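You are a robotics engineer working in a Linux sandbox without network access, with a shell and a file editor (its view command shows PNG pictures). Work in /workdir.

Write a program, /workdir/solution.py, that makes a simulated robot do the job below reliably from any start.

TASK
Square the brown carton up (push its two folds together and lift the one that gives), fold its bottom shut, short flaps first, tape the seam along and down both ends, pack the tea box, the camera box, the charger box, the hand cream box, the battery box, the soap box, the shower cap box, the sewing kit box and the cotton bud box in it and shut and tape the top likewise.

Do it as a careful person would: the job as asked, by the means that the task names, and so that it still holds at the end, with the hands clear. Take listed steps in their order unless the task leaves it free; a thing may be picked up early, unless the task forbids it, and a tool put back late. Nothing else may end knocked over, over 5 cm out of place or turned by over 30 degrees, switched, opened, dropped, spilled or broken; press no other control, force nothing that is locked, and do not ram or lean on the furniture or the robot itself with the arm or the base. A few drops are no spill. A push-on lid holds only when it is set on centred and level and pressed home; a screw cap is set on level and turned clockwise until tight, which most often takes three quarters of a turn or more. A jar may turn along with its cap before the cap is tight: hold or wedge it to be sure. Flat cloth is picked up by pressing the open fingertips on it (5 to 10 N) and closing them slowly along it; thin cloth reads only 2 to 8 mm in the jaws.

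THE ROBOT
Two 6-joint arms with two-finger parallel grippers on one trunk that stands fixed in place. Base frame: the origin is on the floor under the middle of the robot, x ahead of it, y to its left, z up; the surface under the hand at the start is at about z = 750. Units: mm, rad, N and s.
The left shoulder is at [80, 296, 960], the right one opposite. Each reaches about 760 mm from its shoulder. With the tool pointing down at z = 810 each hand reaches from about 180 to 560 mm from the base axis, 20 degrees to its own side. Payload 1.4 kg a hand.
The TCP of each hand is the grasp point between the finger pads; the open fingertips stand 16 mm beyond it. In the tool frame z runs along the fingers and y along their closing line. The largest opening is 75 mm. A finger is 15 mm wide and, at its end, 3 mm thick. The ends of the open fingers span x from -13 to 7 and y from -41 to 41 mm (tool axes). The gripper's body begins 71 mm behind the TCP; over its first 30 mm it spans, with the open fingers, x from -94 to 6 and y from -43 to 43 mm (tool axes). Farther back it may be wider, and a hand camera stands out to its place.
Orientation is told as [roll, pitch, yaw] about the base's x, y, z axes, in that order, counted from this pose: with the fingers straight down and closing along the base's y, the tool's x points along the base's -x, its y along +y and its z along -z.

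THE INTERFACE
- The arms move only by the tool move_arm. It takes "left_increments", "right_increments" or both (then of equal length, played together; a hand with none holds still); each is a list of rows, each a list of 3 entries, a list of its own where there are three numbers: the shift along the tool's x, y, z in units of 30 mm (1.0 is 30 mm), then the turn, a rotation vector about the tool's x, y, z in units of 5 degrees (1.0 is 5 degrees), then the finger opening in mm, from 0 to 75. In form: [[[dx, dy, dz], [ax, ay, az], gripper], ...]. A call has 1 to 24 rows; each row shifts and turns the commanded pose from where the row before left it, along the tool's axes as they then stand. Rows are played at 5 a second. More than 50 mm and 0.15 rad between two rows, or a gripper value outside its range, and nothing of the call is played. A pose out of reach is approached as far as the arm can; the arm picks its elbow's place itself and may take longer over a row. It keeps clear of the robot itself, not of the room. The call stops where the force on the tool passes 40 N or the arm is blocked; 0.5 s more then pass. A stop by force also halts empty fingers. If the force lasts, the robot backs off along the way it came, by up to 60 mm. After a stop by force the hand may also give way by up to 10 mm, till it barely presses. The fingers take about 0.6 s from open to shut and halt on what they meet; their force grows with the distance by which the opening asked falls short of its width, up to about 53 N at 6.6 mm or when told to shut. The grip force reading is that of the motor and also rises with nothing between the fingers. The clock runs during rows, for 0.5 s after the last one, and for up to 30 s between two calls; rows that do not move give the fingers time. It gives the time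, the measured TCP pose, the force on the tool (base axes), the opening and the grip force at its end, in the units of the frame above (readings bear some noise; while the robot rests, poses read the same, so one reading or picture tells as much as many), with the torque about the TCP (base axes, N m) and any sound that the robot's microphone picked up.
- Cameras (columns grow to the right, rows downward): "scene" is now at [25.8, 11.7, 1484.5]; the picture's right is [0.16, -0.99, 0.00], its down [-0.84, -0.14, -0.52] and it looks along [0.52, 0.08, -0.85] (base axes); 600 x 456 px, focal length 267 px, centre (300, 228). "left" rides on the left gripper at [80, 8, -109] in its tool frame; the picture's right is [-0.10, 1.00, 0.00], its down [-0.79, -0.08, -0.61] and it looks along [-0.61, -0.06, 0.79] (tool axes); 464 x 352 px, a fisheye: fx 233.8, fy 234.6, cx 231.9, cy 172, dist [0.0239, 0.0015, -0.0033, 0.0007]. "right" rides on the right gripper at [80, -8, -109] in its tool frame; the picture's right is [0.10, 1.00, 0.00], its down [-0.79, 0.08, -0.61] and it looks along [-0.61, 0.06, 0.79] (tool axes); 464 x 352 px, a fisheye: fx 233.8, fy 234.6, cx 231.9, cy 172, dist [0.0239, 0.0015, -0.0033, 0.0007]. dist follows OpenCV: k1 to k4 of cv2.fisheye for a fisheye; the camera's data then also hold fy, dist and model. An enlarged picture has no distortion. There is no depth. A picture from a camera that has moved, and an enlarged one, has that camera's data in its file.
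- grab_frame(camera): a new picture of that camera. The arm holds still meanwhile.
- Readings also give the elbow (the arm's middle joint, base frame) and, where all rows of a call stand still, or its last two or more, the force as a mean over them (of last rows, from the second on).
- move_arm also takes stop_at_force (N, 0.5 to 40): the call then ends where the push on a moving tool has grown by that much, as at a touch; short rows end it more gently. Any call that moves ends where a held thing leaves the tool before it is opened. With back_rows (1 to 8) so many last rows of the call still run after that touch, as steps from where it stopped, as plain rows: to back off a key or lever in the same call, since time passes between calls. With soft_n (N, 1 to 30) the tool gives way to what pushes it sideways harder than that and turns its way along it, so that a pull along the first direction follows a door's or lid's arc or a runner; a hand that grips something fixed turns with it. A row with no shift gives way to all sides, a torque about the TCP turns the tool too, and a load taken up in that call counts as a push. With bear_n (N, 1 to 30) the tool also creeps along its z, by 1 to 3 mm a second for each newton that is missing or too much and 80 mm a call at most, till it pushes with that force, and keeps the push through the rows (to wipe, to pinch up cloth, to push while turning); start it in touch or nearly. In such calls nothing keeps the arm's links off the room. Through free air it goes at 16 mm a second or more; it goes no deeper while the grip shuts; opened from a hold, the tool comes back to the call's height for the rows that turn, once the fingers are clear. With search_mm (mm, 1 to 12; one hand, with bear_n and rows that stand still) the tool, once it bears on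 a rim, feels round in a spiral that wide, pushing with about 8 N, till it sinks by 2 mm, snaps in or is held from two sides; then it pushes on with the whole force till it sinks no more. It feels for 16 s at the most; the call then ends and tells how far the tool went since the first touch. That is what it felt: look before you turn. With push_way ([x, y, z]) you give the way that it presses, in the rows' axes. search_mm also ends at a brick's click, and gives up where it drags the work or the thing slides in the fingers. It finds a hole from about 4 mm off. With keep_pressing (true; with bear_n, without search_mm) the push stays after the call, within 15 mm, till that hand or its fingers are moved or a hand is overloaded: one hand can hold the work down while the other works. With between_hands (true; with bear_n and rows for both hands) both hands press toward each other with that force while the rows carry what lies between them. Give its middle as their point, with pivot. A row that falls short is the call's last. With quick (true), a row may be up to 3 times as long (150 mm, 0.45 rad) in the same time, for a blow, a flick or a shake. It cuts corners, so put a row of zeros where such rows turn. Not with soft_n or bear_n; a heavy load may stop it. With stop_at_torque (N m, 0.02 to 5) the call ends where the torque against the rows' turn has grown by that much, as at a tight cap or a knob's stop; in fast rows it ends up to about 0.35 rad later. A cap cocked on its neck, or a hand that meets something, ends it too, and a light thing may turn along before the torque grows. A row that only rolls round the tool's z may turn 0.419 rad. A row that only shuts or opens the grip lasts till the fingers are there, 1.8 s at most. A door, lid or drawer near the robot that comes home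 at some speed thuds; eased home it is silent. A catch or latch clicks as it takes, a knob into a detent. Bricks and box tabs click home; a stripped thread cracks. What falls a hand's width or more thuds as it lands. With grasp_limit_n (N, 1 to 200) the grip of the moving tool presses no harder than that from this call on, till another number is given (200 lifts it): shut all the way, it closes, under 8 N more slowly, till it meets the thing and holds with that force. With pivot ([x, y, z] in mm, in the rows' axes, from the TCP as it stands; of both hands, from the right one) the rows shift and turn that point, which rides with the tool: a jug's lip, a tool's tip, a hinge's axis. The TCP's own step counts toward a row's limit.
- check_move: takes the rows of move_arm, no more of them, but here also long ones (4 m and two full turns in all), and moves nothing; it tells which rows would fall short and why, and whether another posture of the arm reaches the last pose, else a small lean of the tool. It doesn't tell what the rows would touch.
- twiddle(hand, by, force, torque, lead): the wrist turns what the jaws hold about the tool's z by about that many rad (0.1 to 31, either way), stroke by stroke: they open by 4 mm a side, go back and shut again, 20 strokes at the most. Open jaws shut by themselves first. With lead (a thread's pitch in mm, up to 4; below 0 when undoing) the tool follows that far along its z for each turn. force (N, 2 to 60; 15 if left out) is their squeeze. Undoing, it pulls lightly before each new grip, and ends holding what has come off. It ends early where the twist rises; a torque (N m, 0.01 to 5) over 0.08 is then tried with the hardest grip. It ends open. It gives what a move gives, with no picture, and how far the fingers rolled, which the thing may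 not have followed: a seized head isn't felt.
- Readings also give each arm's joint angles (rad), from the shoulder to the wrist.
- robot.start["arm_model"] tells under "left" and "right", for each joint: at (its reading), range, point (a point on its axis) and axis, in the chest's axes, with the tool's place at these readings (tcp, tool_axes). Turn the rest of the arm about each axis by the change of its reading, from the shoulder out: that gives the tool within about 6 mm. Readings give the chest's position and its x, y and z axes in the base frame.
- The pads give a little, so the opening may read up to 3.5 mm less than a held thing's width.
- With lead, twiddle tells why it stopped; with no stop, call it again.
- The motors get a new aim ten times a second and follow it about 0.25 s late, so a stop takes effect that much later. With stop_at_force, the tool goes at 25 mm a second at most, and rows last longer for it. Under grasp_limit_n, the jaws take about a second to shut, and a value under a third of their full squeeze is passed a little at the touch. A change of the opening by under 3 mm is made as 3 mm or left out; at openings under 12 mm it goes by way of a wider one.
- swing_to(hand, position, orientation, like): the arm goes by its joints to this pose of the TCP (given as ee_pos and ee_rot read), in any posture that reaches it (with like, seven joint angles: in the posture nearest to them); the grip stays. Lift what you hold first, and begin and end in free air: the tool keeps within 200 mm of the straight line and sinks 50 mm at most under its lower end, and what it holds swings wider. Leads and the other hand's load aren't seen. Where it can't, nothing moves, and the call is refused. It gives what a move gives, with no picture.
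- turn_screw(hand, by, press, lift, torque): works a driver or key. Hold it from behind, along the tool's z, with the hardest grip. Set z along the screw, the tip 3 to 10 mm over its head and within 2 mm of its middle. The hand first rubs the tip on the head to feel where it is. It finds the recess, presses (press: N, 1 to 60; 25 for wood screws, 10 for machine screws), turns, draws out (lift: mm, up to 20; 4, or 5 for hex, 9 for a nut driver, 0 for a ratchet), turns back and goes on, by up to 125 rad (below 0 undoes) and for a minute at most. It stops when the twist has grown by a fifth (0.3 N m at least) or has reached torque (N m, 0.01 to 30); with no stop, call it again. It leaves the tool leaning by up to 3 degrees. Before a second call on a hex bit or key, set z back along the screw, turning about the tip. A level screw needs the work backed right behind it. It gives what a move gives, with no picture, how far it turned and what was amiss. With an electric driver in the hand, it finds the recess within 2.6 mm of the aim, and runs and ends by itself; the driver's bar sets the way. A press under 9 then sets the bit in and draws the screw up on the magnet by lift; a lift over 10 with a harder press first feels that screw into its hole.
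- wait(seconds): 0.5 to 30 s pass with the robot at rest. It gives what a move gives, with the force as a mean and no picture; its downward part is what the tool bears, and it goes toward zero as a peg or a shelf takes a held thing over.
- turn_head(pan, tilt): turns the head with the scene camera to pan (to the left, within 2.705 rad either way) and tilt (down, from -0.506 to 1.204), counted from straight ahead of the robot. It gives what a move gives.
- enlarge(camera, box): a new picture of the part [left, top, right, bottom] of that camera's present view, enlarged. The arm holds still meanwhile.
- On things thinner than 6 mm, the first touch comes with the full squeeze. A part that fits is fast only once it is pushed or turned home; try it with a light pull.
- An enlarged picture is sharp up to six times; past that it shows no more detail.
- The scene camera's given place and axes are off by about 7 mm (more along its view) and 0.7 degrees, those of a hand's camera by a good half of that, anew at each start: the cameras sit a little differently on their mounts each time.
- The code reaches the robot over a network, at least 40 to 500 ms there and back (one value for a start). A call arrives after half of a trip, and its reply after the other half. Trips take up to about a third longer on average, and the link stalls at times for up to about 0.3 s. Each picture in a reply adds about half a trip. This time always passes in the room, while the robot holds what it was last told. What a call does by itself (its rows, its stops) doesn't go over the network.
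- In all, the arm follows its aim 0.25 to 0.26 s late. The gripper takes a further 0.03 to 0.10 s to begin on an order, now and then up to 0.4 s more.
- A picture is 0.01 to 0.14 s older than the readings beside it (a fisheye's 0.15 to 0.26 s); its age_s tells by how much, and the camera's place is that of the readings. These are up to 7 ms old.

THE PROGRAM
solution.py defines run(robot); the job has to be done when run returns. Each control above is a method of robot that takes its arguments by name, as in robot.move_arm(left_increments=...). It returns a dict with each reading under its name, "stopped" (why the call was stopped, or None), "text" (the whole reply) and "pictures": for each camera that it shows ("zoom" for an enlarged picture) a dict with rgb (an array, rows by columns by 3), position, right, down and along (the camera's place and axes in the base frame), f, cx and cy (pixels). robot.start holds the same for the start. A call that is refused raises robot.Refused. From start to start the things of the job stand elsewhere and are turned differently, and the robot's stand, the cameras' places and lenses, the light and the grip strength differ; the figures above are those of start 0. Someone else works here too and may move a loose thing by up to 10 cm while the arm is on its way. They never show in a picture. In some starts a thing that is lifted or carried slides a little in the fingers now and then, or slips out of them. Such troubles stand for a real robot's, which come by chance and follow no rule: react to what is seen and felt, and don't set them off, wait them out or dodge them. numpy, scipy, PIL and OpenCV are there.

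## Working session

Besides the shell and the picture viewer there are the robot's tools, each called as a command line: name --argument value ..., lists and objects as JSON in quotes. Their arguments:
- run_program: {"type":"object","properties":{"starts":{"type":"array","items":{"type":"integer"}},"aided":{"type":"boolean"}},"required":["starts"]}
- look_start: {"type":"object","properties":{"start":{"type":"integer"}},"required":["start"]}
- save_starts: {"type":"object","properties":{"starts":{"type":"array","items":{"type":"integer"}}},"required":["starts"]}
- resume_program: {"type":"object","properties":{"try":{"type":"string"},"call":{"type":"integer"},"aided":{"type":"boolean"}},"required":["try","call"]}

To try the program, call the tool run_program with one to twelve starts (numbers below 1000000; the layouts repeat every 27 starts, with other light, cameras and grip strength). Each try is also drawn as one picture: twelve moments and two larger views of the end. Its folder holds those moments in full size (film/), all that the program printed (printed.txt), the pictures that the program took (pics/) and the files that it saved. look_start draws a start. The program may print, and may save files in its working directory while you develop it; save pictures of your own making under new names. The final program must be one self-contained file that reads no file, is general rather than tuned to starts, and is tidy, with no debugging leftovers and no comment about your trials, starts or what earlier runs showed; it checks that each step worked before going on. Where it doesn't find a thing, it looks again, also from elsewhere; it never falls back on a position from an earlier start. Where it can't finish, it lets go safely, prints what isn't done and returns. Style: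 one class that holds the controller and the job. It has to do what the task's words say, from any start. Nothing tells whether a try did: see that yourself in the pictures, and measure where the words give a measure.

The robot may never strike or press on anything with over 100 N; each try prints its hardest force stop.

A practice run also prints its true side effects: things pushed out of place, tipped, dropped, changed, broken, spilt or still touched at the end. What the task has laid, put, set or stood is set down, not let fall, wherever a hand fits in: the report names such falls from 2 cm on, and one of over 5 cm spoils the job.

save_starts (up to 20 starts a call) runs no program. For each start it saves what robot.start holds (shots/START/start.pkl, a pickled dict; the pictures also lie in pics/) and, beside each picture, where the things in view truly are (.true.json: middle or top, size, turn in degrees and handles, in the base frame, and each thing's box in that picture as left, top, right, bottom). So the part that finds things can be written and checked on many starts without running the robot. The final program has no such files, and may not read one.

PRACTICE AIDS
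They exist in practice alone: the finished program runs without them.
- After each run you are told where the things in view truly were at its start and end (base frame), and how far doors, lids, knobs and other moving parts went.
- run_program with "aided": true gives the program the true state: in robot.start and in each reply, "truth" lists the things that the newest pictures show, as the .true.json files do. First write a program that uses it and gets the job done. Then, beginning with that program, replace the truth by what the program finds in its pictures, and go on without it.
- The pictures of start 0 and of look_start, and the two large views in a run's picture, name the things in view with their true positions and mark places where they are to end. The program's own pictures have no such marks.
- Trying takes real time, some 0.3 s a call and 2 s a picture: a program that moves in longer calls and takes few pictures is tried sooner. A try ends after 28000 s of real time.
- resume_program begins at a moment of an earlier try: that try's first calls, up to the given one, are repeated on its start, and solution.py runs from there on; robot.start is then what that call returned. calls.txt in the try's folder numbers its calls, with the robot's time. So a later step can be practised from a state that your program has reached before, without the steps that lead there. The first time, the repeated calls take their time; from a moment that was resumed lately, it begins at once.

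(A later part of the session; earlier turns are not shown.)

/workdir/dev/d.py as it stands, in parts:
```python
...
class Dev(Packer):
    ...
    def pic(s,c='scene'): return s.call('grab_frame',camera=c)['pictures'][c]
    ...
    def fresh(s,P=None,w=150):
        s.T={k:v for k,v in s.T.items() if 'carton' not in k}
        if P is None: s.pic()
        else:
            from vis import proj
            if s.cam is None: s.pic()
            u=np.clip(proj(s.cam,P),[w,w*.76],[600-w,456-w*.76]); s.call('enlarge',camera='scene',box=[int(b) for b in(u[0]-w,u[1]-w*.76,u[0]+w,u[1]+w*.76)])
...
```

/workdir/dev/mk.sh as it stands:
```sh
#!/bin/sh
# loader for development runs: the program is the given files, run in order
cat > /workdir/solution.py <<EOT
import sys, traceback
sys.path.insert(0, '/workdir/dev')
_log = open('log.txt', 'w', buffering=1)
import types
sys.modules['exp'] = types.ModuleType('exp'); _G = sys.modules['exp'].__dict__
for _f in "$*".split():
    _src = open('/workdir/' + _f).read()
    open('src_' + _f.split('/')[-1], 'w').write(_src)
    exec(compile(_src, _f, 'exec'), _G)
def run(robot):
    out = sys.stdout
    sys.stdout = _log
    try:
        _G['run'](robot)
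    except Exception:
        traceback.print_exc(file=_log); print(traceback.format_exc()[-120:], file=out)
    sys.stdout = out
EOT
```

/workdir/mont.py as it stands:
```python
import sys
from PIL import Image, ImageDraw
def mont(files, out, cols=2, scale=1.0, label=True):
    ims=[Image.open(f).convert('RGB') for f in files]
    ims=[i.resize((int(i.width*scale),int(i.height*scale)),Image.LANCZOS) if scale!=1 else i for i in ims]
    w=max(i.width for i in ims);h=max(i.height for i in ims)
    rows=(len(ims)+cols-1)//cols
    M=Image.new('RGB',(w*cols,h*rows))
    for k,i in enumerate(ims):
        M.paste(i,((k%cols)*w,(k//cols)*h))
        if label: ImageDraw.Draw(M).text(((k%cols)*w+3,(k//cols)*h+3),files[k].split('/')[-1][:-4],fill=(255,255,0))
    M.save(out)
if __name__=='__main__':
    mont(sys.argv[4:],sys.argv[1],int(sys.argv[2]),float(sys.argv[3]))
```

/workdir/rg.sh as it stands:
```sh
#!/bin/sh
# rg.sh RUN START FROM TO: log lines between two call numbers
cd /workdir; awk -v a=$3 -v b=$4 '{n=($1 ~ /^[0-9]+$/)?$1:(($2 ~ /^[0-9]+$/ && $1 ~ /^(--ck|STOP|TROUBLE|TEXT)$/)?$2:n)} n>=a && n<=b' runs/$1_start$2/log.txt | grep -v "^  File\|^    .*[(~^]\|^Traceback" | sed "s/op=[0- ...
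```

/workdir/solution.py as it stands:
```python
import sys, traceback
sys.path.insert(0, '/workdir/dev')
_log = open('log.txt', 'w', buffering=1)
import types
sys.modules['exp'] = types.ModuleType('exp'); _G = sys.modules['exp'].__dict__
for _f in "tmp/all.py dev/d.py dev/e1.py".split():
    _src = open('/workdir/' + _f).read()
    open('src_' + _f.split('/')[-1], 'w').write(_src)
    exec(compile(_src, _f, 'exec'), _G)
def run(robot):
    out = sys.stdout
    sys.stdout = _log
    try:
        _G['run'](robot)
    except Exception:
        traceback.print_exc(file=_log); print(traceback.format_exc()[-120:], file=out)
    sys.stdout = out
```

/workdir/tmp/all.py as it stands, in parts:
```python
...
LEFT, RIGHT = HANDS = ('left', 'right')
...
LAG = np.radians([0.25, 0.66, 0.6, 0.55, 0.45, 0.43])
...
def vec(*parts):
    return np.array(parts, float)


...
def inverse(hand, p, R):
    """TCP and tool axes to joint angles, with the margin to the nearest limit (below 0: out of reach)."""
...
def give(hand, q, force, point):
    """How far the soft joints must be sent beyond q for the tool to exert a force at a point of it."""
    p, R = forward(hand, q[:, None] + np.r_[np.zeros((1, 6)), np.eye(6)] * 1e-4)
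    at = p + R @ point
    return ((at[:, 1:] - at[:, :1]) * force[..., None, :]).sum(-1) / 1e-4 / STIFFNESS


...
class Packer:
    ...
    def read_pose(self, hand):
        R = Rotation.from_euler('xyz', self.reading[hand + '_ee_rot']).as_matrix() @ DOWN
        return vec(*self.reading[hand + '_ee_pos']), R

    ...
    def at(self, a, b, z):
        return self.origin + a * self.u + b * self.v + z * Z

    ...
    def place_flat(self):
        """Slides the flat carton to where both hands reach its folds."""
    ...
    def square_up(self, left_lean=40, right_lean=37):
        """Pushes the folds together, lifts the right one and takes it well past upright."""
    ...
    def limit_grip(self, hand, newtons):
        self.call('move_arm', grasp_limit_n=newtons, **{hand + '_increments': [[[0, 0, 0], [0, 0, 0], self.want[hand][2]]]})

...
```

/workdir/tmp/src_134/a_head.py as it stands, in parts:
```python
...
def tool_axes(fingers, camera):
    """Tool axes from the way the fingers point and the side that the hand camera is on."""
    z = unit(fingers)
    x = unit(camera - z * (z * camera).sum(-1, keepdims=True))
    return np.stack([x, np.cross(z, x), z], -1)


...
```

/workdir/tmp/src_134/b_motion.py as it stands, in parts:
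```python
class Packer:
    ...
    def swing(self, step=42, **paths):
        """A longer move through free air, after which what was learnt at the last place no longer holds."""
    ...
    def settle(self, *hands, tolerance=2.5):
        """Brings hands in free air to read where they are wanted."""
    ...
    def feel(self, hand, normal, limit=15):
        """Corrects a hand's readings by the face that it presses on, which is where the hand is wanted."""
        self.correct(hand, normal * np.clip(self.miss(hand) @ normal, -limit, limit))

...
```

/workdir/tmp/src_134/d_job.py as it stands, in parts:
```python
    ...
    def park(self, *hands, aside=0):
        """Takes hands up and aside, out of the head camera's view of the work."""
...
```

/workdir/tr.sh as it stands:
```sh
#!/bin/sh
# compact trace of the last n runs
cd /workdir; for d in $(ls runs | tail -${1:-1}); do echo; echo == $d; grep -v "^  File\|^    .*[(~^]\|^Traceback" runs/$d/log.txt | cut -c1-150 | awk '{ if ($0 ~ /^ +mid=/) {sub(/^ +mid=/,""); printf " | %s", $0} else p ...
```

View /workdir/tmp/a.png

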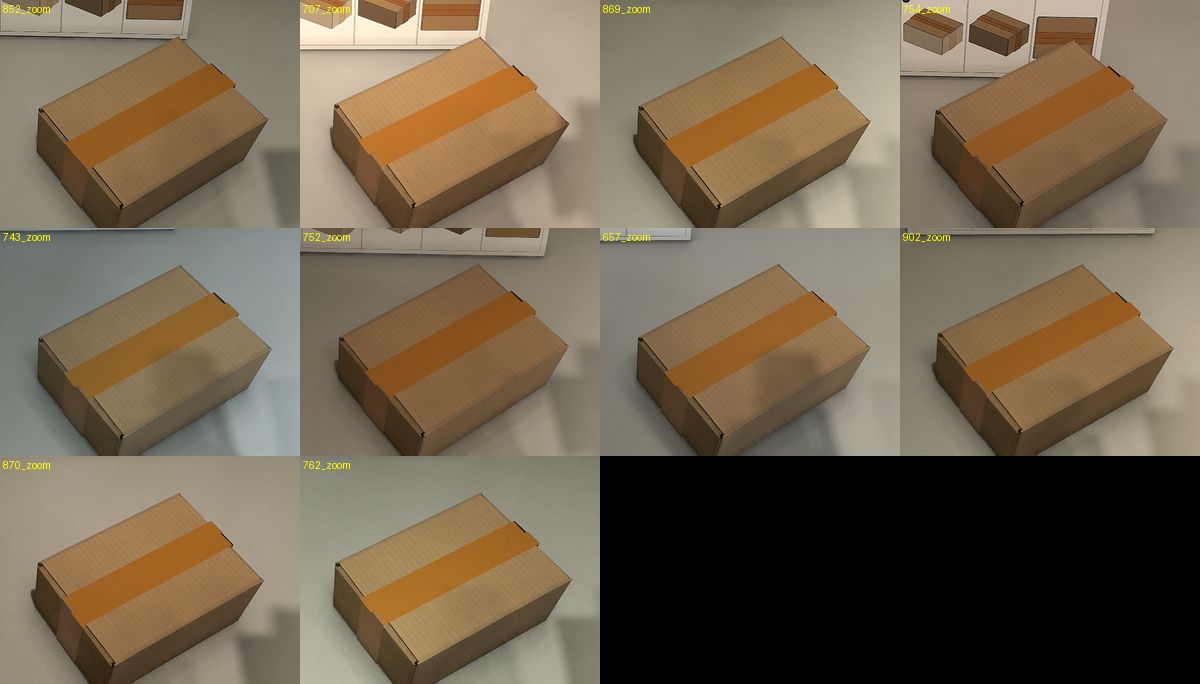

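```bash
cd /workdir && ./rg.sh 135 1014 160 187 200; grep "^STOP 204" runs/135_start1014/log.txt | cut -c1-400; sed -n 43,213p src/b_motion.py; ls runs/135_start1014/pics | grep png | awk -F_ '$1>190 && $1<250' | tr '\n' ' '
```

```text
160 lifted 0.00
166 carton 502 19 -22 174 L q=0.71 thud
167 carton 501 18 -21 -8 L q=0.72 
168 carton 508 18 -23 2 L q=0.78 
169 carton 508 25 -22 2 L q=0.70 
175 carton 488 -159 0 2 L q=0.84 
184 lifted 0.00
STOP 204 stopped in row 14 (left hand): the force on the tool passed its limit at 70 N (the readings are from after the
    # ---------------------------------------------------------------- motion

    def filled(self, hand, path):
        ways = [self.want[hand]]
        for step in path if isinstance(path, list) else [path]:
            ways.append(tuple(old if new is None else new for old, new in zip(ways[-1], step)))
        return ways

    def move(self, step=30, by_joints=False, fragile=False, pressing=False, **paths):
        """Takes the hands through their waypoints together."""
        ways = {hand: self.filled(hand, path) for hand, path in paths.items()}
        rows = {hand: [] for hand in ways}
        for i in range(1, max(map(len, ways.values()))):
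            legs = {hand: (w[min(i - 1, len(w) - 1)], w[min(i, len(w) - 1)]) for hand, w in ways.items()}
            count = 1
            for hand, (a, b) in legs.items():
                p, R = forward(hand, self.leg(hand, a, b, 16, by_joints))
                angle = norm(rotvec(R[1:] @ R[:-1].transpose(0, 2, 1))).max()
                count = max(count, 16 * norm(np.diff(p, axis=0)).max() / step, 16 * angle / min(0.13, step / 130),
                            norm(b[3] - a[3]) / 4, 4 * (abs(b[2] - a[2]) > 2))
            count = int(np.ceil(count - 0.01))
            for hand, (a, b) in legs.items():
                q = self.leg(hand, a, b, count, by_joints)
                rows[hand] += [(q[k], b[2], a[3] + (b[3] - a[3]) * k / count) for k in range(1, count + 1)]
        self.play(rows, fragile, pressing)

    def swing(self, step=42, **paths):
        """A longer move through free air, after which what was learnt at the last place no longer holds."""
        for hand in paths:
            self.trim[hand], self.felt[hand] = np.zeros((2, 6))
        self.move(step, by_joints=True, **paths)
        for hand in self.astray & set(paths):
            self.astray.remove(hand)
            self.restate(hand)

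    def restate(self, hand):
        """Gives a hand its commanded pose outright, which is known only roughly after a call that ended early."""
        p, R = self.sent[hand]
        try:
            self.call('swing_to', hand=hand, position=p.tolist(), like=self.reading[hand + '_joint angles'],
                      orientation=Rotation.from_matrix(R @ DOWN).as_euler('xyz').tolist())
        except self.robot.Refused:
            self.astray.add(hand)

    @staticmethod
    def leg(hand, a, b, count, by_joints):
        share = np.linspace(0, 1, count + 1)[:, None]
        if by_joints:
            q, margin = inverse(hand, np.array([a[0], b[0]]), np.array([a[1], b[1]]))
            q = q[0] + share * (q[1] - q[0])
        else:
            R = a[1] @ Rotation.from_rotvec(share * rotvec(a[1].T @ b[1])).as_matrix()
            q, margin = inverse(hand, a[0] + share * (b[0] - a[0]), R)
        if margin[1:].min() < min(margin[0], 0) - 0.06:
            raise RuntimeError(f'the {hand} hand cannot reach {np.round(b[0])}')
        return np.clip(q, LOW, HIGH)

    def aims(self, hand, rows):
        """The poses to command for rows of (joints, grip, force), allowing for softness and friction."""
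        q = np.array([row[0] for row in rows])
        weight, centre = self.load[hand]
        extra = give(hand, q, np.array([row[2] for row in rows]), self.contact[hand])
        extra += give(hand, q, weight * Z, centre) + self.trim[hand] - self.offset[hand] - self.felt[hand]
        last = inverse(hand, *self.want[hand][:2])[0]
        for i, now in enumerate(q):
            self.drift[hand] = np.clip(self.drift[hand] + (now - last) / 0.003, -1, 1)
            extra[i] += (LAG + PLAY) * self.drift[hand]
            last = now
        return list(zip(*forward(hand, np.clip(q + extra, LOW + 0.003, HIGH - 0.003))))

    def play(self, rows, fragile, pressing):
        """Sends rows to the arms. A lost grip ends it only if fragile, a jolt only if not pressing."""
        total = len(next(iter(rows.values())))
        done = stops = 0
        while done < total:
            part = {hand: rows[hand][done:done + 20] for hand in rows}
            aims = {hand: self.aims(hand, part[hand]) for hand in part}
            steps, source = self.increments(aims, part)
            for first in range(0, len(source), 24):
                reply = self.call('move_arm', **{hand + '_increments': steps[hand][first:first + 24] for hand in part})
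                short = re.findall(r'(left|right) hand out of reach.*?row (\d+).*?short by ([\d.]+) mm', reply['text'])
                halt = re.search(r'row (\d+)', reply['stopped'] or '')
                row = int(halt[1]) if halt else int(short[0][1]) if short else 24
                last = source[min(first + row, len(source)) - 1]
                if short or reply['stopped']:
                    break
            for hand in part:
                q, grip, force = part[hand][last]
                self.want[hand] = (*forward(hand, q), grip, force)
                self.sent[hand] = aims[hand][last]
            done += last + 1
            if reply['stopped']:
                stops += 1
                self.astray.update(HANDS)
                self.sent = {hand: self.read_pose(hand) for hand in HANDS}
                harmless = not fragile if 'left the tool' in reply['stopped'] else pressing and 'force' in reply['stopped']
                if stops > 3 or not harmless:
                    self.halt(reply['stopped'].split(';')[0])
                for hand in HANDS:
                    rows.setdefault(hand, [(inverse(hand, *self.want[hand][:2])[0], *self.want[hand][2:])] * total)
                done -= 1
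            elif short:
                for hand, _, _ in short:
                    self.astray.add(hand)
                    extra = inverse(hand, *self.sent[hand])[0] - part[hand][last][0]
                    self.sent[hand] = forward(hand, self.joints(hand) + extra)
                if max(float(gap) for _, _, gap in short) > 25:
                    self.halt('a hand could not get there')

    def halt(self, reason):
        for hand in HANDS:
            self.want[hand] = way(*self.pose(hand), self.want[hand][2])
        raise RuntimeError(reason)

    def increments(self, aims, rows):
        """Commanded poses as rows of move_arm, split where too long, and the pose that each row leads to."""
        steps, source, last = {hand: [] for hand in aims}, [], dict(self.sent)
        for i in range(len(next(iter(aims.values())))):
            gaps = {hand: (aims[hand][i][0] - last[hand][0], rotvec(last[hand][1].T @ aims[hand][i][1]))
                    for hand in aims}
            count = int(max(max(norm(shift) / 49, norm(twist) / 0.148) for shift, twist in gaps.values())) + 1
            source += [i] * count
            for hand, (shift, twist) in gaps.items():
                for k in range(count):
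                    R = last[hand][1] @ Rotation.from_rotvec(twist * k / count).as_matrix()
                    steps[hand].append([(R.T @ shift / count / 30).tolist(),
                                        (np.degrees(twist) / count / 5).tolist(), float(rows[hand][i][1])])
                last[hand] = aims[hand][i]
        return steps, source

    def miss(self, hand):
        """From where the hand's working point is to where it is wanted."""
        (p, R), (q, Q) = self.pose(hand), self.want[hand][:2]
        return q - p + (Q - R) @ self.contact[hand]

    def retrim(self, hand):
        """Trims the commands of a hand in free air by what its joints miss, and gives that."""
        miss = inverse(hand, *self.want[hand][:2])[0] - self.joints(hand)
        sent = inverse(hand, *self.sent[hand])[0]
        self.trim[hand] = np.clip(self.trim[hand] + np.clip(0.9 * miss, LOW - sent, HIGH - sent), -0.1, 0.1)
        return miss

    def settle(self, *hands, tolerance=2.5):
        """Brings hands in free air to read where they are wanted."""
        for _ in range(3):
            off = [hand for hand in hands if norm(self.miss(hand)) > tolerance]
            if not off:
                return
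            for hand in off:
                self.drift[hand] = np.clip(self.drift[hand] + self.retrim(hand) / 0.008, -1, 1)
            self.move(**dict.fromkeys(off, way()))

    def correct(self, hand, shift):
        """Takes a hand to be that far from where it reads."""
        p, R = self.pose(hand)
        self.felt[hand] = self.felt[hand] + inverse(hand, p + shift, R)[0] - inverse(hand, p, R)[0]

    def feel(self, hand, normal, limit=15):
        """Corrects a hand's readings by the face that it presses on, which is where the hand is wanted."""
        self.correct(hand, normal * np.clip(self.miss(hand) @ normal, -limit, limit))

    def shifted(self, hand, shift, grip=None):
        return way(self.want[hand][0] + shift, None, grip)

    def withdrawn(self, hand, distance):
        p, R = self.want[hand][:2]
        return loose_way(hand, p - distance * R[:, 2], R)

    def relax(self):
        """Takes the strain out of both arms: they are to stay where they are."""
        self.move(**{hand: way(*self.pose(hand)) for hand in HANDS})
192_zoom.png 199_zoom.png 200_zoom.png 202_zoom.png 203_zoom.png 210_zoom.png 219_zoom.png 224_zoom.png 228_zoom.png 235_zoom.png 236_zoom.png 237_zoom.png 238_zoom.png 247_zoom.png 
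```

```bash
cd /workdir && ./rg.sh 135 1014 130 160 200; ls runs/135_start1014/pics | grep zoom.png | awk -F_ '$1>150 && $1<250' | tr '\n' ' '; cd runs/135_start1014/pics; python3 /workdir/mont.py /workdir/tmp/a.png 4 0.5 $(ls | grep zoom.png | awk -F_ '$1>165 && $1<236' | grep -v "20[023]_"); grep -h "lifted" /workdir/runs/135_*/log.txt /workdir/runs/127_*/log.txt | awk '{printf "%s ", $3}'
```

```text
131 carton 417 -98 0 2 L q=0.83 
137 carton 476 -148 -3 2 L q=0.82 
142 carton 494 -160 0 2 L q=0.85 
152 lifted 0.00
156 lifted 0.00
160 lifted 0.00
159_zoom.png 166_zoom.png 172_zoom.png 183_zoom.png 188_zoom.png 192_zoom.png 199_zoom.png 200_zoom.png 202_zoom.png 203_zoom.png 210_zoom.png 219_zoom.png 224_zoom.png 228_zoom.png 235_zoom.png 236_zoom.png 237_zoom.png 238_zoom.png 247_zoom.png 0.00 0.00 0.00 0.00 0.00 0.00 0.97 0.89 0.67 0.87 0.44 0.44 0.59 0.44 0.33 0.46 0.44 0.85 0.61 0.67 0.44 0.67 1.00 0.44 1.00 0.67 
```

View /workdir/tmp/a.png

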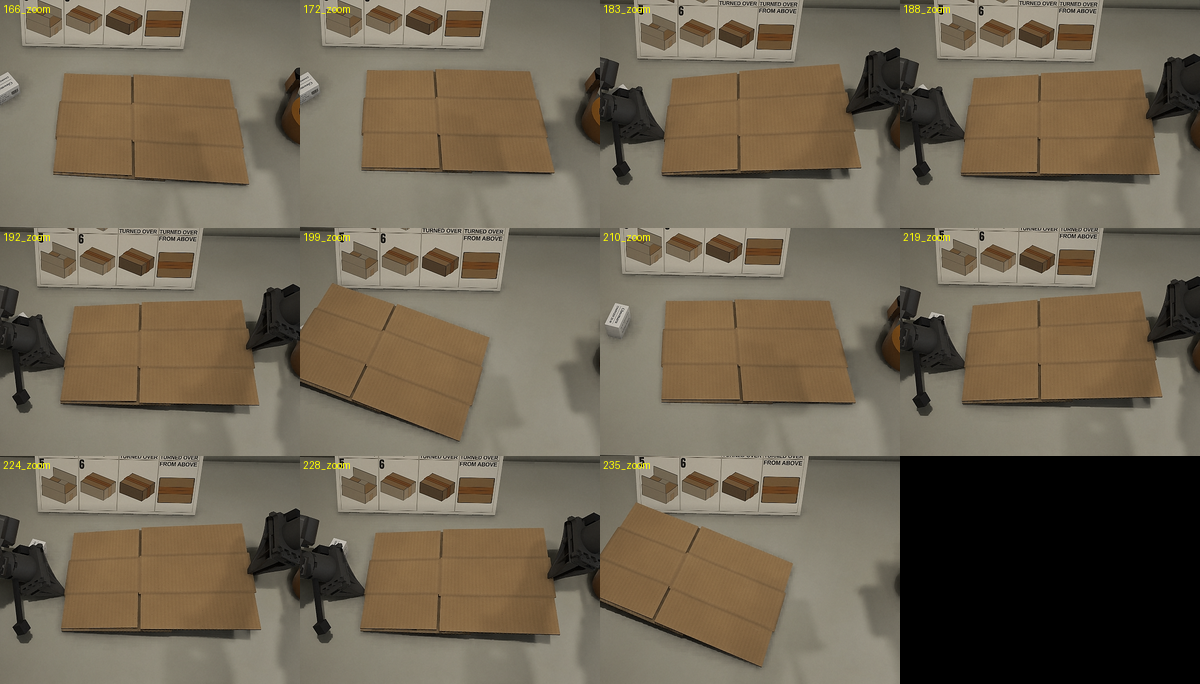

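```bash
cd /workdir; grep "^--ck" runs/135_start1014/log.txt | head -4; grep -n "    def \|^class \|^def " dev/d.py | cut -c1-100 | tr '\n' ';'; sed -n '/def call/,/def [a-z]*(/p' dev/d.py | cut -c1-260; cat dev/e2.py
```

```text
--ck 27 stock t 49.2
--ck 42 gun t 75.6
--ck 128 cleared t 222.2
--ck 224 lying t 435.2
3:class Dev(Packer):;4:    def __init__(s,robot,resume=None,old=None):;19:    def note(s,r):;23:    def call(s,c,**a):;29:    def ck(s,tag=''):;32:    def view_of(s,c,pic):;34:    def keep(s,kind,*a): pickle.dump((s.last,getattr(s,'table_tint',None),a),open(f'v_{s.n:04d}_{;35:    def report(s,g,box,seen,score):;38:    def report_carton(s,x,fit):;47:    def calibrate(s,sv):;51:    def brief(s,h=None):;60:    def show(s,*hs,tag=''):;64:    def pic(s,c='scene'): return s.call('grab_frame',camera=c)['pictures'][c];65:    def zo(s,P,w=130):;70:    def ang(s):;74:    def fresh(s,P=None,w=150):;81:    def tcarton(s):;84:        def res(x):;101:    def where(s,P=None,w=150,tag=''):;106:    def ang2(s):;108:    def report_gun(s,p,yaw,m):;112:    def note_(s,tag):;116:    def troller(s):;125:    def report_roller(s,x,m):;127:    def roll(s,*a):;129:    def report_lift(s,v,px): s.keep('gun',[]); print(s.n,'lifted %.2f'%sample(np.float32(brownne;130:    def report_tape(s,h,c): s.keep('gun',[]); print(s.n,'tape heard',h,'covered %.2f'%c);131:    def report_trouble(s):;134:    def report_packed(s):;138:    def force(s,h):;143:    def trace(s,on=True,pics=()):;146:    def move(s,*a,**k):;159:def stages(robot,steps,stop=None,trace=(),quiet=()):;    def call(s,c,**a):
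        r=Packer.call(s,c,**a); s.n+=1; s.note(r)
        if r.get('stopped'): print('STOP',s.n,r['stopped'][:110])
        for l in r['text'].split('\n'):
            if not l.startswith(('t:','left_','right_','chest','head pan','heard','left joints','right joints','stopped','stops so')) and c=='move_arm' and l.strip(): print('TEXT',s.n,l[:200])
        return r
    def ck(s,tag=''):
def split(s):
    mv=s.move
    def move(*a,**k):
        n=max(len(k[h]) if isinstance(k.get(h),list) else 1 for h in HANDS)
        for i in range(n): mv(*a,**{h:(v[min(i,len(v)-1)] if isinstance(v,list) else v) for h,v in k.items()})
    s.move=move
def run(robot):
    s=Dev(robot,'auto'); s.quiet=1; s.pic(); split(s); s.tr=2; s.rc=1
    s.fold_short_flaps()
    s.fold_back_flap(0)
```

```bash
cd /workdir && sed -n '4,31p;60,80p;106,158p' dev/d.py | cut -c1-330
```

```text
    def __init__(s,robot,resume=None,old=None):
        s.T={}; s.n=0; s.cam=None
        Packer.__init__(s,robot)
        s.note(robot.start)
        if resume=='auto':
            import pickle
            key=(round(robot.start['t'],1),tuple(robot.start['left_ee_pos']),tuple(robot.start['right_ee_pos'])); resume=None
            if 'DRY' in globals(): f=DRYCK
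            else: f=max((f for f in glob.glob(f'/workdir/runs/1*/ck_*_*.pkl')+glob.glob(f'/workdir/runs/2*/ck_*_*.pkl') if abs(float(f[:-4].split('_')[-1])-key[0])<2 and np.allclose(pickle.load(open(f,'rb'))['key'],key[1]+key[2],atol=2)),key=os.path.getmtime)
            s.__dict__.update(pickle.load(open(f,'rb'))); s.tr=0; s.n0=s.n
        if resume:
            s.__dict__.update(pickle.load(open(glob.glob(f'/workdir/runs/{resume[0]:03d}_*{resume[2] if len(resume)>2 else ""}/ck_{resume[1]}.pkl')[0],'rb')))
        if old:
            cmd,grip,mem,s.n,s.T=pickle.load(open(glob.glob(f'/workdir/runs/{old[0]:03d}_*/ck_{old[1]}.pkl')[0],'rb')); s.cam=mem.get('cam')
            s.sent={h:tuple(cmd[h][:2]) for h in HANDS}; s.want={h:way(*cmd[h][:2],grip[h]) for h in HANDS}
    def note(s,r):
        for t in r.get('truth') or []: s.T[t['name']]=t
        if r.get('pictures'): s.lasttruth=r.get('truth') or []
        if 'scene' in r.get('pictures',{}): s.cam={k:v for k,v in r['pictures']['scene'].items() if k!='rgb'}
    def call(s,c,**a):
        r=Packer.call(s,c,**a); s.n+=1; s.note(r)
        if r.get('stopped'): print('STOP',s.n,r['stopped'][:110])
        for l in r['text'].split('\n'):
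            if not l.startswith(('t:','left_','right_','chest','head pan','heard','left joints','right joints','stopped','stops so')) and c=='move_arm' and l.strip(): print('TEXT',s.n,l[:200])
        return r
    def ck(s,tag=''):
        s.key=(*s.reading['left_ee_pos'],*s.reading['right_ee_pos']); s.stage=tag
        pickle.dump({k:v for k,v in s.__dict__.items() if k not in('robot','reading','last')},open(f'ck_{s.n}_{round(s.reading["t"],1)}.pkl','wb')); print('--ck',s.n,tag,'t',s.reading['t'])
    def show(s,*hs,tag=''):
        for h in hs or HANDS:
            p,R=s.pose(h); c,C=s.want[h][:2]
            print(f"{tag} {h[0]} p={p} err={p-c} {np.degrees(rotvec(R@C.T))} F={s.reading[h+'_wrist_force']} op={s.opening(h)}")
    def pic(s,c='scene'): return s.call('grab_frame',camera=c)['pictures'][c]
    def zo(s,P,w=130):
        from vis import proj
        if s.cam is None: s.pic()
        u=np.clip(proj(s.cam,P),[w,w*.76],[600-w,456-w*.76]); s.T={k:v for k,v in s.T.items() if 'carton' not in k}
        s.call('enlarge',camera='scene',box=[int(b) for b in(u[0]-w,u[1]-w*.76,u[0]+w,u[1]+w*.76)]); s.ang()
    def ang(s):
        print('   ',{''.join(w[0] for w in n.replace('brown carton ','').replace('back','Back').split()):round(t['now']) for n,t in sorted(s.T.items()) if 'now' in t}, [s.T['brown carton'][k] for k in('centre','yaw','tilt')] if 'brown carton' in s.T else None,[x[7:] for x in s.sounds]); s.sounds=[]

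    # ---- truth in place of vision
    def fresh(s,P=None,w=150):
        s.T={k:v for k,v in s.T.items() if 'carton' not in k}
        if P is None: s.pic()
        else:
            from vis import proj
            if s.cam is None: s.pic()
            u=np.clip(proj(s.cam,P),[w,w*.76],[600-w,456-w*.76]); s.call('enlarge',camera='scene',box=[int(b) for b in(u[0]-w,u[1]-w*.76,u[0]+w,u[1]+w*.76)])
    def ang2(s):
        print('',*[''.join(w[0] for w in n.replace('brown carton ','').replace('back','Back').split()[:2])+str(round(t['now'])) for n,t in sorted(s.T.items()) if 'now' in t and 'flap' in n and abs(t['now'])>3],*[x[7:] for x in s.sounds]); s.sounds=[]
    def report_gun(s,p,yaw,m):
        t={t['name']:t for t in s.lasttruth}.get('blue tape gun') if getattr(s,'lasttruth',0) else None
        s.keep('gun',[p+ring(r,np.arange(0,361,10))@turn(Z,-yaw) for r in(37.5,55)]+[p+np.array([[-108,-11,15],[12,-11,15],[12,11,15],[-108,11,15],[-108,-11,15]])@turn(Z,-yaw)])
        print(s.n,'gun',p[:2].round(),round(yaw),f'm={m:.2f}',t and f"err={(p-t['handles'][0]-48*heading(t['yaw']))[:2].round()} {yaw-t['yaw']:.0f} tilt={t['tilt']}")
    def note_(s,tag):
        if getattr(s,'quiet',0) or not s.T: return
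        o=s.where(s.origin if s.origin[2]>800 else None,130,tag=f'{s.n} {tag}')
        if s.origin[2]>800 and tag not in('turning','near','squeezed') and norm((o[3]-s.origin)[:2])>45: raise RuntimeError('carton moved')
    def troller(s):
        if not s.T or s.quiet: return
        s.T.pop('blue tape gun',0); s.pic(); s.T.get('blue tape gun') or s.pic('right')
        if 'blue tape gun' not in s.T: return
        t=s.T['blue tape gun']; d=vec(*t['centre'])-t['handles'][0]
        p,R=s.pose(RIGHT); n=unit(R[:,2]-unit(d)*(unit(d)@R[:,2])); e=unit(d); f=np.cross(n,e)
        ang=np.degrees(np.arctan2(17.7,93.7)); a=e*cos(ang)+f*sin(ang); b=e*sin(ang)-f*cos(ang)
        r=vec(*t['centre'])+141*a-50*b; A=np.c_[s.u,s.v,Z]
        print('  roller true',(r-s.origin)@A,'read',(p+R@s.contact[RIGHT]-s.origin)@A); return r,p+R@ROLLER
    def report_roller(s,x,m):
        p,R=s.pose(RIGHT); s.keep('gun',[p+(x+12*heading(np.arange(0,361,10))-26*Z)@R.T]); print(s.n,'roller',x-ROLLER,'m=%.2f'%m,'seen',(p+R@x-s.origin)@np.c_[s.u,s.v,Z]); s.troller()
    def roll(s,*a):
        t=s.tr; s.tr=0; r=Packer.roll(s,*a); s.tr=t; print(s.n,'lays',r,*[x[7:] for x in s.sounds],end=' '); s.sounds=[]; s.brief(); return r
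    def report_lift(s,v,px): s.keep('gun',[]); print(s.n,'lifted %.2f'%sample(np.float32(brownness(v,s.table_tint)),px).mean())
    def report_tape(s,h,c): s.keep('gun',[]); print(s.n,'tape heard',h,'covered %.2f'%c)
    def report_trouble(s):
        import traceback
        print('TROUBLE',s.n,*['%s:%d'%(f.name,f.lineno) for f in traceback.extract_tb(sys.exc_info()[2]) if 'all.py' in f.filename][1:])
    def report_packed(s):
        if not s.T: return
        s.zoom(s.origin,150); A=np.c_[s.u,s.v,Z]
        print('  in:',*['%s %d,%d,%d y%d t%d'%(t['name'][:4],*(vec(*t['centre'])-s.origin)@A+(0,0,91.6),wrap(t['yaw']-s.yaw+90,180),t.get('tilt',0)) for t in s.lasttruth if t['name'].endswith(' box') and t['name'][:-4] not in s.boxes],*[x[7:] for x in s.sounds],sep=' | '); s.sounds=[]
    def force(s,h):
        q=inverse(h,*s.read_pose(h))[0]; d=inverse(h,*s.sent[h])[0]-q
        J=np.stack([give(h,q[None],e[None],s.contact[h])[0] for e in np.eye(3)],1)
        F=np.linalg.lstsq(J/LAG[:,None],d/LAG,rcond=None)[0]; A=np.c_[s.u,s.v,Z]
        print('   ',h[0],'defl',np.degrees(d),'F',F@A,'read',vec(*s.reading[h+'_wrist_force'])@A)
    def trace(s,on=True,pics=()):
        """print the tips after every move"""
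        s.tr=on
    def move(s,*a,**k):
        Packer.move(s,*a,**k)
        if getattr(s,'tr',0):
            f=sys._getframe(1)
            if f.f_code.co_name=='swing': f=f.f_back
            A=np.c_[s.u,s.v,Z]; o=f'{s.n} {f.f_code.co_name[:9]}'
            for h in HANDS:
                if h in k:
                    p,R=s.pose(h); c,C=s.want[h][:2]; d=p+R@s.contact[h]-s.origin; e=p+R@s.contact[h]-c-C@s.contact[h]
                    o+=' %s %d,%d,%d e%d,%d,%d F%d,%d,%d o%.0f'%(h[0].upper(),*(d@A).round(),*(e@A).round(),*(vec(*s.reading[h+'_wrist_force'])@A).round(),s.opening(h))
            print(o,*[x[7:] for x in s.sounds]); s.sounds=[]
            if s.tr==2: s.where(s.origin,130)
```

```bash
cd /workdir && cat > dev/e2.py <<'E'
def split(s):
    mv=s.move
    def move(*a,**k):
        n=max(len(k[h]) if isinstance(k.get(h),list) else 1 for h in HANDS)
        for i in range(n):
            mv(*a,**{h:(v[min(i,len(v)-1)] if isinstance(v,list) else v) for h,v in k.items()})
            if s.want[RIGHT][3].any():
                s.fresh(s.at(60,0,30),170); c=s.T.get('brown carton'); w=s.T.get('brown carton left wall'); A=np.c_[s.u,s.v,Z]
                F=[]
                for h in HANDS:
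                    q=inverse(h,*s.read_pose(h))[0]; d=inverse(h,*s.sent[h])[0]-q
                    J=np.stack([give(h,q[None],e[None],s.contact[h])[0] for e in np.eye(3)],1); F.append((np.linalg.lstsq(J/LAG[:,None],d/LAG,rcond=None)[0]@A).round())
                print('    mid=',c and ((vec(*c['centre'])-s.origin)@A).round(),'tilt',c and c['tilt'],'shear',w and w['now'],*F)
    s.move=move
def run(robot):
    s=Dev(robot,'auto'); s.quiet=1; s.pic()
    for h in HANDS: s.limit_grip(h,200)
    s.place_flat(); split(s); s.tr=1
    s.square_up()
E
dev/mk.sh tmp/all.py dev/d.py dev/e2.py
```

```text
(no output)
```

resume_program --try "135_start1014" --call 128 --aided true

```text
start 1014: the program ran to its end; ended at 322 s after 71 calls; force stops 0; side effects: none; picture: runs/136_start1014/film.png
truly, at the start (base frame, mm): brown carton middle [420.0, -10.0, 752.0], turned -90.0 degrees; tea box middle [327.0, 301.0, 773.0], turned -72.0 degrees; brown carton inside top [375.0, -10.0, 838.0], turned -90.0 degrees; camera box middle [403.0, 324.0, 772.0], turned -98.0 degrees; charger box middle [562.0, 194.0, 767.0], turned 129.0 degrees; hand cream box middle [585.0, 312.0, 768.0], turned -150.0 degrees; battery box middle [656.0, 132.0, 764.0], turned 98.0 degrees; soap box middle [320.0, 180.0, 762.0], turned -93.0 degrees; shower cap box middle [397.0, 166.0, 762.0], turned 23.0 degrees; sewing kit box middle [488.0, 339.0, 760.0], turned -134.0 degrees; cotton bud box middle [652.0, -198.0, 761.0], turned -147.0 degrees; brown carton back bottom flap middle [326.0, -180.0, 762.0], turned to 0.0 degrees (shut 90.0, open 0.0); brown carton front bottom flap middle [326.0, -10.0, 752.0], turned to 0.0 degrees (shut 90.0, open 0.0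); brown carton left bottom flap middle [330.0, 25.0, 759.0], turned to 0.0 degrees (shut 90.0, open 0.0); brown carton back wall middle [420.0, -180.0, 762.0], turned to 178.0 degrees (shut 90.0, open 0.0); brown carton left wall middle [420.0, 25.0, 759.0], turned to 2.0 degrees (shut 90.0, open 0.0)
truly, at the end (base frame, mm): brown carton middle [539.0, 100.0, 779.0], turned -109.0 degrees; tea box middle [327.0, 301.0, 773.0], turned -72.0 degrees; brown carton inside top [493.0, 105.0, 865.0], turned -109.0 degrees; camera box middle [403.0, 324.0, 772.0], turned -98.0 degrees; charger box middle [560.0, 195.0, 767.0], turned 129.0 degrees; hand cream box middle [585.0, 312.0, 768.0], turned -150.0 degrees; battery box middle [457.0, 447.0, 764.0], turned 95.0 degrees; soap box middle [365.0, 462.0, 762.0], turned 28.0 degrees; shower cap box middle [539.0, 481.0, 762.0], turned 21.0 degrees; sewing kit box middle [488.0, 339.0, 760.0], turned -134.0 degrees; cotton bud box middle [569.0, 401.0, 761.0], turned 176.0 degrees; brown carton left bottom flap middle [465.0, 162.0, 789.0], turned to 0.4 degrees (shut 90.0, open 0.0); brown carton front bottom flap middle [450.0, 131.0, 779.0], turned to -0.2 degrees (shut 90.0, open 0.0); brown carton left wall middle [550.0, 132.0, 790.0], turned to 2.0 degrees (shut 90.0, open 0.0); brown carton left top flap middle [635.0, 102.0, 790.0], turned to -0.0 degrees (shut 90.0, open 0.0); brown carton front top flap middle [627.0, 69.0, 779.0], turned to 0.3 degrees (shut 90.0, open 0.0)
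truly, parts that move: brown carton back bottom flap turns from 90 (shut) to 0 (open) degrees: 0 at the start, -0.1 to 0 on the way, -0.1 at the end; brown carton front bottom flap turns from 90 (shut) to 0 (open) degrees: 0 at the start, -0.2 to 1 on the way, -0.2 at the end; brown carton left bottom flap turns from 90 (shut) to 0 (open) degrees: 0 at the start, -0.6 to 0.4 on the way, 0.4 at the end; brown carton back wall turns from 90 (shut) to 0 (open) degrees: 178 at the start, 178 to 178 on the way, 178 at the end; brown carton left wall turns from 90 (shut) to 0 (open) degrees: 2 at the start, 2 to 2 on the way, 2 at the end; brown carton back top flap turns from 90 (shut) to 0 (open) degrees: 0 at the start, -0.6 to 0 on the way, -0.3 at the end; brown carton left top flap turns from 90 (shut) to 0 (open) degrees: 0 at the start, 0 to 0.3 on the way, -0 at the end; brown carton front top flap turns from 90 (shut) to 0 (open) degrees: 0 at the start, 0 to 0.3 on the way, 0.3 at the end
```

```bash
cd /workdir && ./tr.sh | sed 's/\. / /g; s/\.\]/]/g' | cut -c1-210
```

```text
== 136_start1014

132 carton 418 -98 0 2 L q=0.84 err=[-2 -3] -0.3 sh1
138 carton 475 -148 -3 2 L q=0.84 err=[-3 -4] -0.4 sh1
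143 carton 494 -158 -1 2 L q=0.84 err=[-4 -4] -0.3 sh1
144 move L -143,-10,91 e-1,0,-1 F-1,2,3 o0 R 317,-13,94 e1,-3,-1 F-3,-4,1 o10
145 move L -141,-9,27 e-1,1,0 F0,1,2 o0 R 316,-13,30 e2,-3,1 F0,-1,2 o10
146 move R 313,-11,29 e-1,-1,-1 F-4,-6,1 o10
147 move L -145,-18,2 e-11,-8,0 F-7,-7,17 o0 R 311,-17,-3 e1,-7,-7 F1,0,6 o10 | [-4 3 2] tilt 0 shear 2.0 [ 6 3 -12] [-1 2 -5]
149 move R 307,-16,5 e-3,-6,0 F0,-1,5 o10 | [-4 3 2] tilt 0 shear 2.0 [ 6 4 -13] [-1 2 -3]
151 move R 271,-17,2 e-13,-7,-3 F8,5,0 o10 | [-29 6 5] tilt 2 shear 2.0 [ 6 3 -13] [-3 1 -2]
153 move L -129,-20,3 e-7,-10,1 F-17,-4,15 o0 R 278,-19,2 e-18,-9,-3 F12,3,-3 o11 | [-17 6 5] tilt 2 shear 2.0 [ 17 4 -15] [-11 0 -1]
155 move L -128,-21,3 e-5,-11,1 F-16,-3,12 o0 R 276,-22,29 e-15,-12,-11 F16,6,-2 o11 | [-17 4 13] tilt 2 shear 2.0 [ 16 3 -12] [-13 -1 -2]
157 move L -127,-21,3 e-5,-11,1 F-17,-4,14 o0 R 273,-28,50 e-4,-18,-28 F16,4,-1 o11 | [-17 3 20] tilt 5 shear 2.0 [ 17 3 -11] [-15 -1 -3]
160 move L -129,-20,2 e-7,-10,0 F-11,0,12 o0 R 268,-21,85 e21,-11,-34 F12,0,0 o11 | [-19 5 29] tilt 10 shear 2.0 [ 11 3 -12] [-12 -1 -3]
162 lifted 0.00
163 move L -129,-20,3 e-6,-10,1 F-18,-7,10 o0 R 274,-22,28 e-17,-12,-12 F12,-2,2 o11 | [-17 5 13] tilt 2 shear 2.0 [ 20 3 -15] [-13 -1 2]
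165 move L -127,-21,3 e-4,-11,1 F-19,-5,13 o0 R 272,-33,45 e-4,-23,-33 F19,0,0 o11 | [-16 1 18] tilt 4 shear 2.0 [ 19 3 -11] [-17 -1 -3]
168 move L -129,-20,2 e-6,-10,0 F-13,-3,13 o0 R 268,-29,77 e21,-19,-41 F15,0,0 o11 | [-18 2 27] tilt 9 shear 2.0 [ 12 3 -12] [-14 -1 -2]
170 lifted 0.00
171 move L -127,-20,3 e-5,-10,1 F-23,-4,9 o0 R 273,-25,24 e-18,-15,-15 F14,-2,2 o11 | [-17 4 12] tilt 2 shear 2.0 [ 23 4 -16] [-16 -1 3]
173 move L -126,-21,3 e-4,-11,1 F-22,-2,12 o0 R 271,-39,39 e-5,-29,-40 F20,0,-1 o12 | [-16 -1 16] tilt 3 shear 2.0 [ 22 3 -11] [-20 -1 -2]
176 move L -128,-20,2 e-6,-10,0 F-13,-2,14 o0 R 269,-35,70 e22,-25,-48 F17,5,-1 o11 | [-17 -0 25] tilt 8 shear 2.0 [ 14 3 -11] [-15 -1 -2]
178 lifted 0.00
179 move L -131,-19,1 e-9,-9,-1 F-5,-5,15 o0 R 259,-12,117 e47,-2,-29 F10,-4,0 o11 | [-22 7 38] tilt 15 shear 2.0 [ 6 3 -12] [-12 -0 -3]
181 move L -131,-19,1 e-9,-9,-2 F-5,-3,11 o0 R 239,24,155 e82,34,-10 F15,2,3 o11 | [-29 18 48] tilt 20 shear 2.0 [ 5 3 -11] [-14 -2 -5]
183 move L -131,-19,0 e-9,-9,-2 F-3,-2,12 o0 R 220,52,176 e117,62,10 F18,4,8 o12 | [-36 25 54] tilt 23 shear 2.0 [ 6 3 -12] [-18 -2 -9]
185 move L -184,-30,24 e-42,-20,-49 F-11,-4,-6 o0 | [-85 11 65] tilt 18 shear 2.0 [9 4 3] [-13 -2 -6]
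187 move L -286,-11,168 e-3,-1,-4 F1,-3,-2 o0 | [-161 42 33] tilt 9 shear 2.0 [-1 -1 4] [-2 0 -2]
189 move R 80,-26,118 e24,-16,-34 F2,-6,0 o10 | [-162 42 29] tilt 7 shear None [-1 -0 3] [-0 0 -1]
191 move R 44,-25,86 e37,-15,-31 F0,0,0 o10 | [-162 42 29] tilt 7 shear None [-1 -0 3] [-1 0 -2]
193 move R 54,-22,125 e12,-12,-20 F-1,-2,-1 o10 | [-162 42 29] tilt 7 shear None [-1 -0 3] [ 1 -1 2]
195 move R 91,-21,142 e8,-11,-20 F0,2,-1 o10 | [-162 42 29] tilt 7 shear 2.0 [-1 -0 3] [ 1 -1 3]
197 move R 128,-20,151 e1,-10,-17 F0,0,-1 o10 | [-162 42 29] tilt 7 shear 2.0 [-1 -0 3] [ 1 -1 3]
199 move R 215,-8,218 e-2,2,0 F-2,-6,-3 o10
```

```bash
cd /workdir && for f in runs/1[1-3]*/log.txt; do awk -v f=$f '/^--ck/{t=$3} /^STOP.*force/{split(f,a,"/"); match($0,/at [0-9]+ N/); print a[2], "after",t, $2, $6, $7, substr($0,RSTART,RLENGTH), "|", substr(prev,1,60)} !/^STOP/{prev=$0}' $f; done | tail -32; grep -h "^--ck.*cleared" runs/135_*/log.txt | tr '\n' ' '
```

```text
114_start6 after cleared 200 5 (right at 40 N | 195 carton 494 -156 -3 2 L q=0.81 err=[-9. -1.] 0.8 sh1
114_start7 after splayed 346 2 (left at 52 N | l tip=[-40. -32. -23.] err=[ 3.  3. 35.] op=54.7 
119_start1001 after gun 55 6 (left at 40 N | TEXT 54 the left forearm leant on something, up to 28 N
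122_start15 after cleared 156 14 (left at 52 N | 153 carton 499 41 -6 2 L q=0.70 
126_start15 after  152 3 (left at 40 N |    mid=491,-130,754 y-3 phi0 r-2 sh2
135_start1014 after cleared 204 14 (left at 70 N | 201 carton 511 16 -24 2 L q=0.65 
135_start1031 after stock 38 3 (right at 40 N | 31 gun [ 489. -486.] 7 m=0.83 None
135_start1031 after gun 106 9 (right at 40 N | 101 batte r pull c=19 pitch=52 at=[ 726. -132.  764.] d=[ 5.
--ck 128 cleared t 222.2 --ck 142 cleared t 256.4 --ck 247 cleared t 406.5 --ck 172 cleared t 250.1 --ck 165 cleared t 285.3 --ck 186 cleared t 275.5 --ck 91 cleared t 136.8 --ck 263 cleared t 399.5 --ck 253 cleared t 373.1 --ck 193 cleared t 360.5 
```

```bash
cd /workdir && cat > dev/e2.py <<'E'
def variant():
    q=open('/workdir/tmp/queue').read().split('\n'); open('/workdir/tmp/queue','w').write('\n'.join(q[1:])); print('variant',q[0]); return eval(q[0])
def forces(s):
    F=[]; A=np.c_[s.u,s.v,Z]
    for h in HANDS:
        q=inverse(h,*s.read_pose(h))[0]; d=inverse(h,*s.sent[h])[0]-q
        J=np.stack([give(h,q[None],e[None],s.contact[h])[0] for e in np.eye(3)],1); F.append((np.linalg.lstsq(J/LAG[:,None],d/LAG,rcond=None)[0]@A).round())
    return F
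def state(s):
    s.fresh(s.at(60,0,30),170); c=s.T.get('brown carton'); w=s.T.get('brown carton left wall'); A=np.c_[s.u,s.v,Z]
    print('    mid=',c and ((vec(*c['centre'])-s.origin)@A).round(),'tilt',c and c['tilt'],'shear',w and w['now'],*forces(s)); return w['now'] if w else 90
def run(robot):
    s=Dev(robot,'auto'); s.quiet=1; s.pic()
    for h in HANDS: s.limit_grip(h,200)
    for gl,gr,down in variant():
        s.tr=0; s.place_flat(); u=s.u; print('grips',gl,gr)
        def at_fold(hand,a,z,force,lean):
            inward,grip=s.u*SIDE[hand],gl if hand==LEFT else gr
            R=tool_axes(inward*sin(lean)-Z*cos(lean)+0.35*s.v,-s.v); edge=TIP-Y*SIDE[hand]*(3+grip/2)
            return way(s.at(a,-10,z+(6+grip)*sin(lean))-R@edge,R,grip,force)
        L=lambda a,z,f=ZERO:at_fold(LEFT,a,z,f,40); Rr=lambda a,z,f=ZERO:at_fold(RIGHT,a,z,f,37)
        s.swing(left=L(-140,90),right=Rr(310,90)); s.move(left=L(-138,25),right=Rr(308,25)); s.settle(*HANDS)
        s.move(8,pressing=True,left=L(-132,0,-8*Z),right=Rr(304,0,-6*Z)); s.feel(RIGHT,Z); s.tr=1
        s.move(8,pressing=True,right=[Rr(304,0,-down*Z),Rr(278,0,-5*u-down*Z)]); state(s); s.origin=s.origin-12*u; s.tr=0
        for F in 8,11,14,17,21,25:
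            s.move(10,pressing=True,left=L(-120,0,(F-3)*u-8*Z),right=Rr(290,0,-F*u-2*Z))
            if state(s)>3: break
        s.move(10,pressing=True,left=[L(-120,0,-8*Z),L(-140,70)],right=[Rr(290,0),Rr(310,70)]); s.park()
        if state(s)>4: break
E
printf '[(0,6,2),(0,3,2),(0,10,2)]\n[(0,3,2),(0,0,2)]\n[(0,0,2)]\n' > tmp/queue
```

```text
(no output)
```

resume_program --try "135_start1014" --call 128 --aided true

```text
start 1014: the program ran to its end; ended at 281 s after 38 calls; force stops 0; side effects: none; picture: runs/137_start1014/film.png
truly, at the start (base frame, mm): brown carton middle [420.0, -10.0, 752.0], turned -90.0 degrees; tea box middle [327.0, 301.0, 773.0], turned -72.0 degrees; brown carton inside top [375.0, -10.0, 838.0], turned -90.0 degrees; camera box middle [403.0, 324.0, 772.0], turned -98.0 degrees; charger box middle [562.0, 194.0, 767.0], turned 129.0 degrees; hand cream box middle [585.0, 312.0, 768.0], turned -150.0 degrees; battery box middle [656.0, 132.0, 764.0], turned 98.0 degrees; soap box middle [320.0, 180.0, 762.0], turned -93.0 degrees; shower cap box middle [397.0, 166.0, 762.0], turned 23.0 degrees; sewing kit box middle [488.0, 339.0, 760.0], turned -134.0 degrees; cotton bud box middle [652.0, -198.0, 761.0], turned -147.0 degrees; brown carton back bottom flap middle [326.0, -180.0, 762.0], turned to 0.0 degrees (shut 90.0, open 0.0); brown carton front bottom flap middle [326.0, -10.0, 752.0], turned to 0.0 degrees (shut 90.0, open 0.0); brown carton left bottom flap middle [330.0, 25.0, 759.0], turned to 0.0 degrees (shut 90.0, open 0.0); brown carton back wall middle [420.0, -180.0, 762.0], turned to 178.0 degrees (shut 90.0, open 0.0); brown carton left wall middle [420.0, 25.0, 759.0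], turned to 2.0 degrees (shut 90.0, open 0.0)
truly, at the end (base frame, mm): tea box middle [327.0, 301.0, 773.0], turned -72.0 degrees; brown carton inside top [439.0, -39.0, 838.0], turned -90.0 degrees; camera box middle [403.0, 324.0, 772.0], turned -98.0 degrees; charger box middle [562.0, 194.0, 767.0], turned 129.0 degrees; hand cream box middle [585.0, 312.0, 768.0], turned -150.0 degrees; battery box middle [457.0, 447.0, 764.0], turned 95.0 degrees; soap box middle [365.0, 462.0, 762.0], turned 28.0 degrees; shower cap box middle [539.0, 481.0, 762.0], turned 21.0 degrees; sewing kit box middle [488.0, 339.0, 760.0], turned -134.0 degrees; cotton bud box middle [569.0, 401.0, 761.0], turned 176.0 degrees; brown carton back bottom flap middle [390.0, -209.0, 762.0], turned to 0.0 degrees (shut 90.0, open 0.0); brown carton back wall middle [484.0, -209.0, 762.0], turned to 178.0 degrees (shut 90.0, open 0.0); blue tape gun middle [452.0, -530.0, 779.0], turned 27.0 degrees; brown carton back top flap middle [577.0, -209.0, 761.0], turned to 0.2 degrees (shut 90.0, open 0.0); brown carton front bottom flap middle [390.0, -39.0, 752.0], turned to 0.0 degrees (shut 90.0, open 0.0); brown carton left bottom flap middle [393.0, -4.0, 758.0], turned to 0.3 degrees (shut 90.0, open 0.0)
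truly, parts that move: brown carton back bottom flap turns from 90 (shut) to 0 (open) degrees: 0 at the start, 0 to 0 on the way, 0 at the end; brown carton front bottom flap turns from 90 (shut) to 0 (open) degrees: 0 at the start, 0 to 0 on the way, 0 at the end; brown carton left bottom flap turns from 90 (shut) to 0 (open) degrees: 0 at the start, 0 to 0.3 on the way, 0.3 at the end; brown carton back wall turns from 90 (shut) to 0 (open) degrees: 178 at the start, 178 to 178 on the way, 178 at the end; brown carton left wall turns from 90 (shut) to 0 (open) degrees: 2 at the start, 2 to 2 on the way, 2 at the end; brown carton back top flap turns from 90 (shut) to 0 (open) degrees: 0 at the start, 0 to 0.2 on the way, 0.2 at the end; brown carton left top flap turns from 90 (shut) to 0 (open) degrees: 0.2 at the start, 0.2 to 0.3 on the way, 0.3 at the end
```

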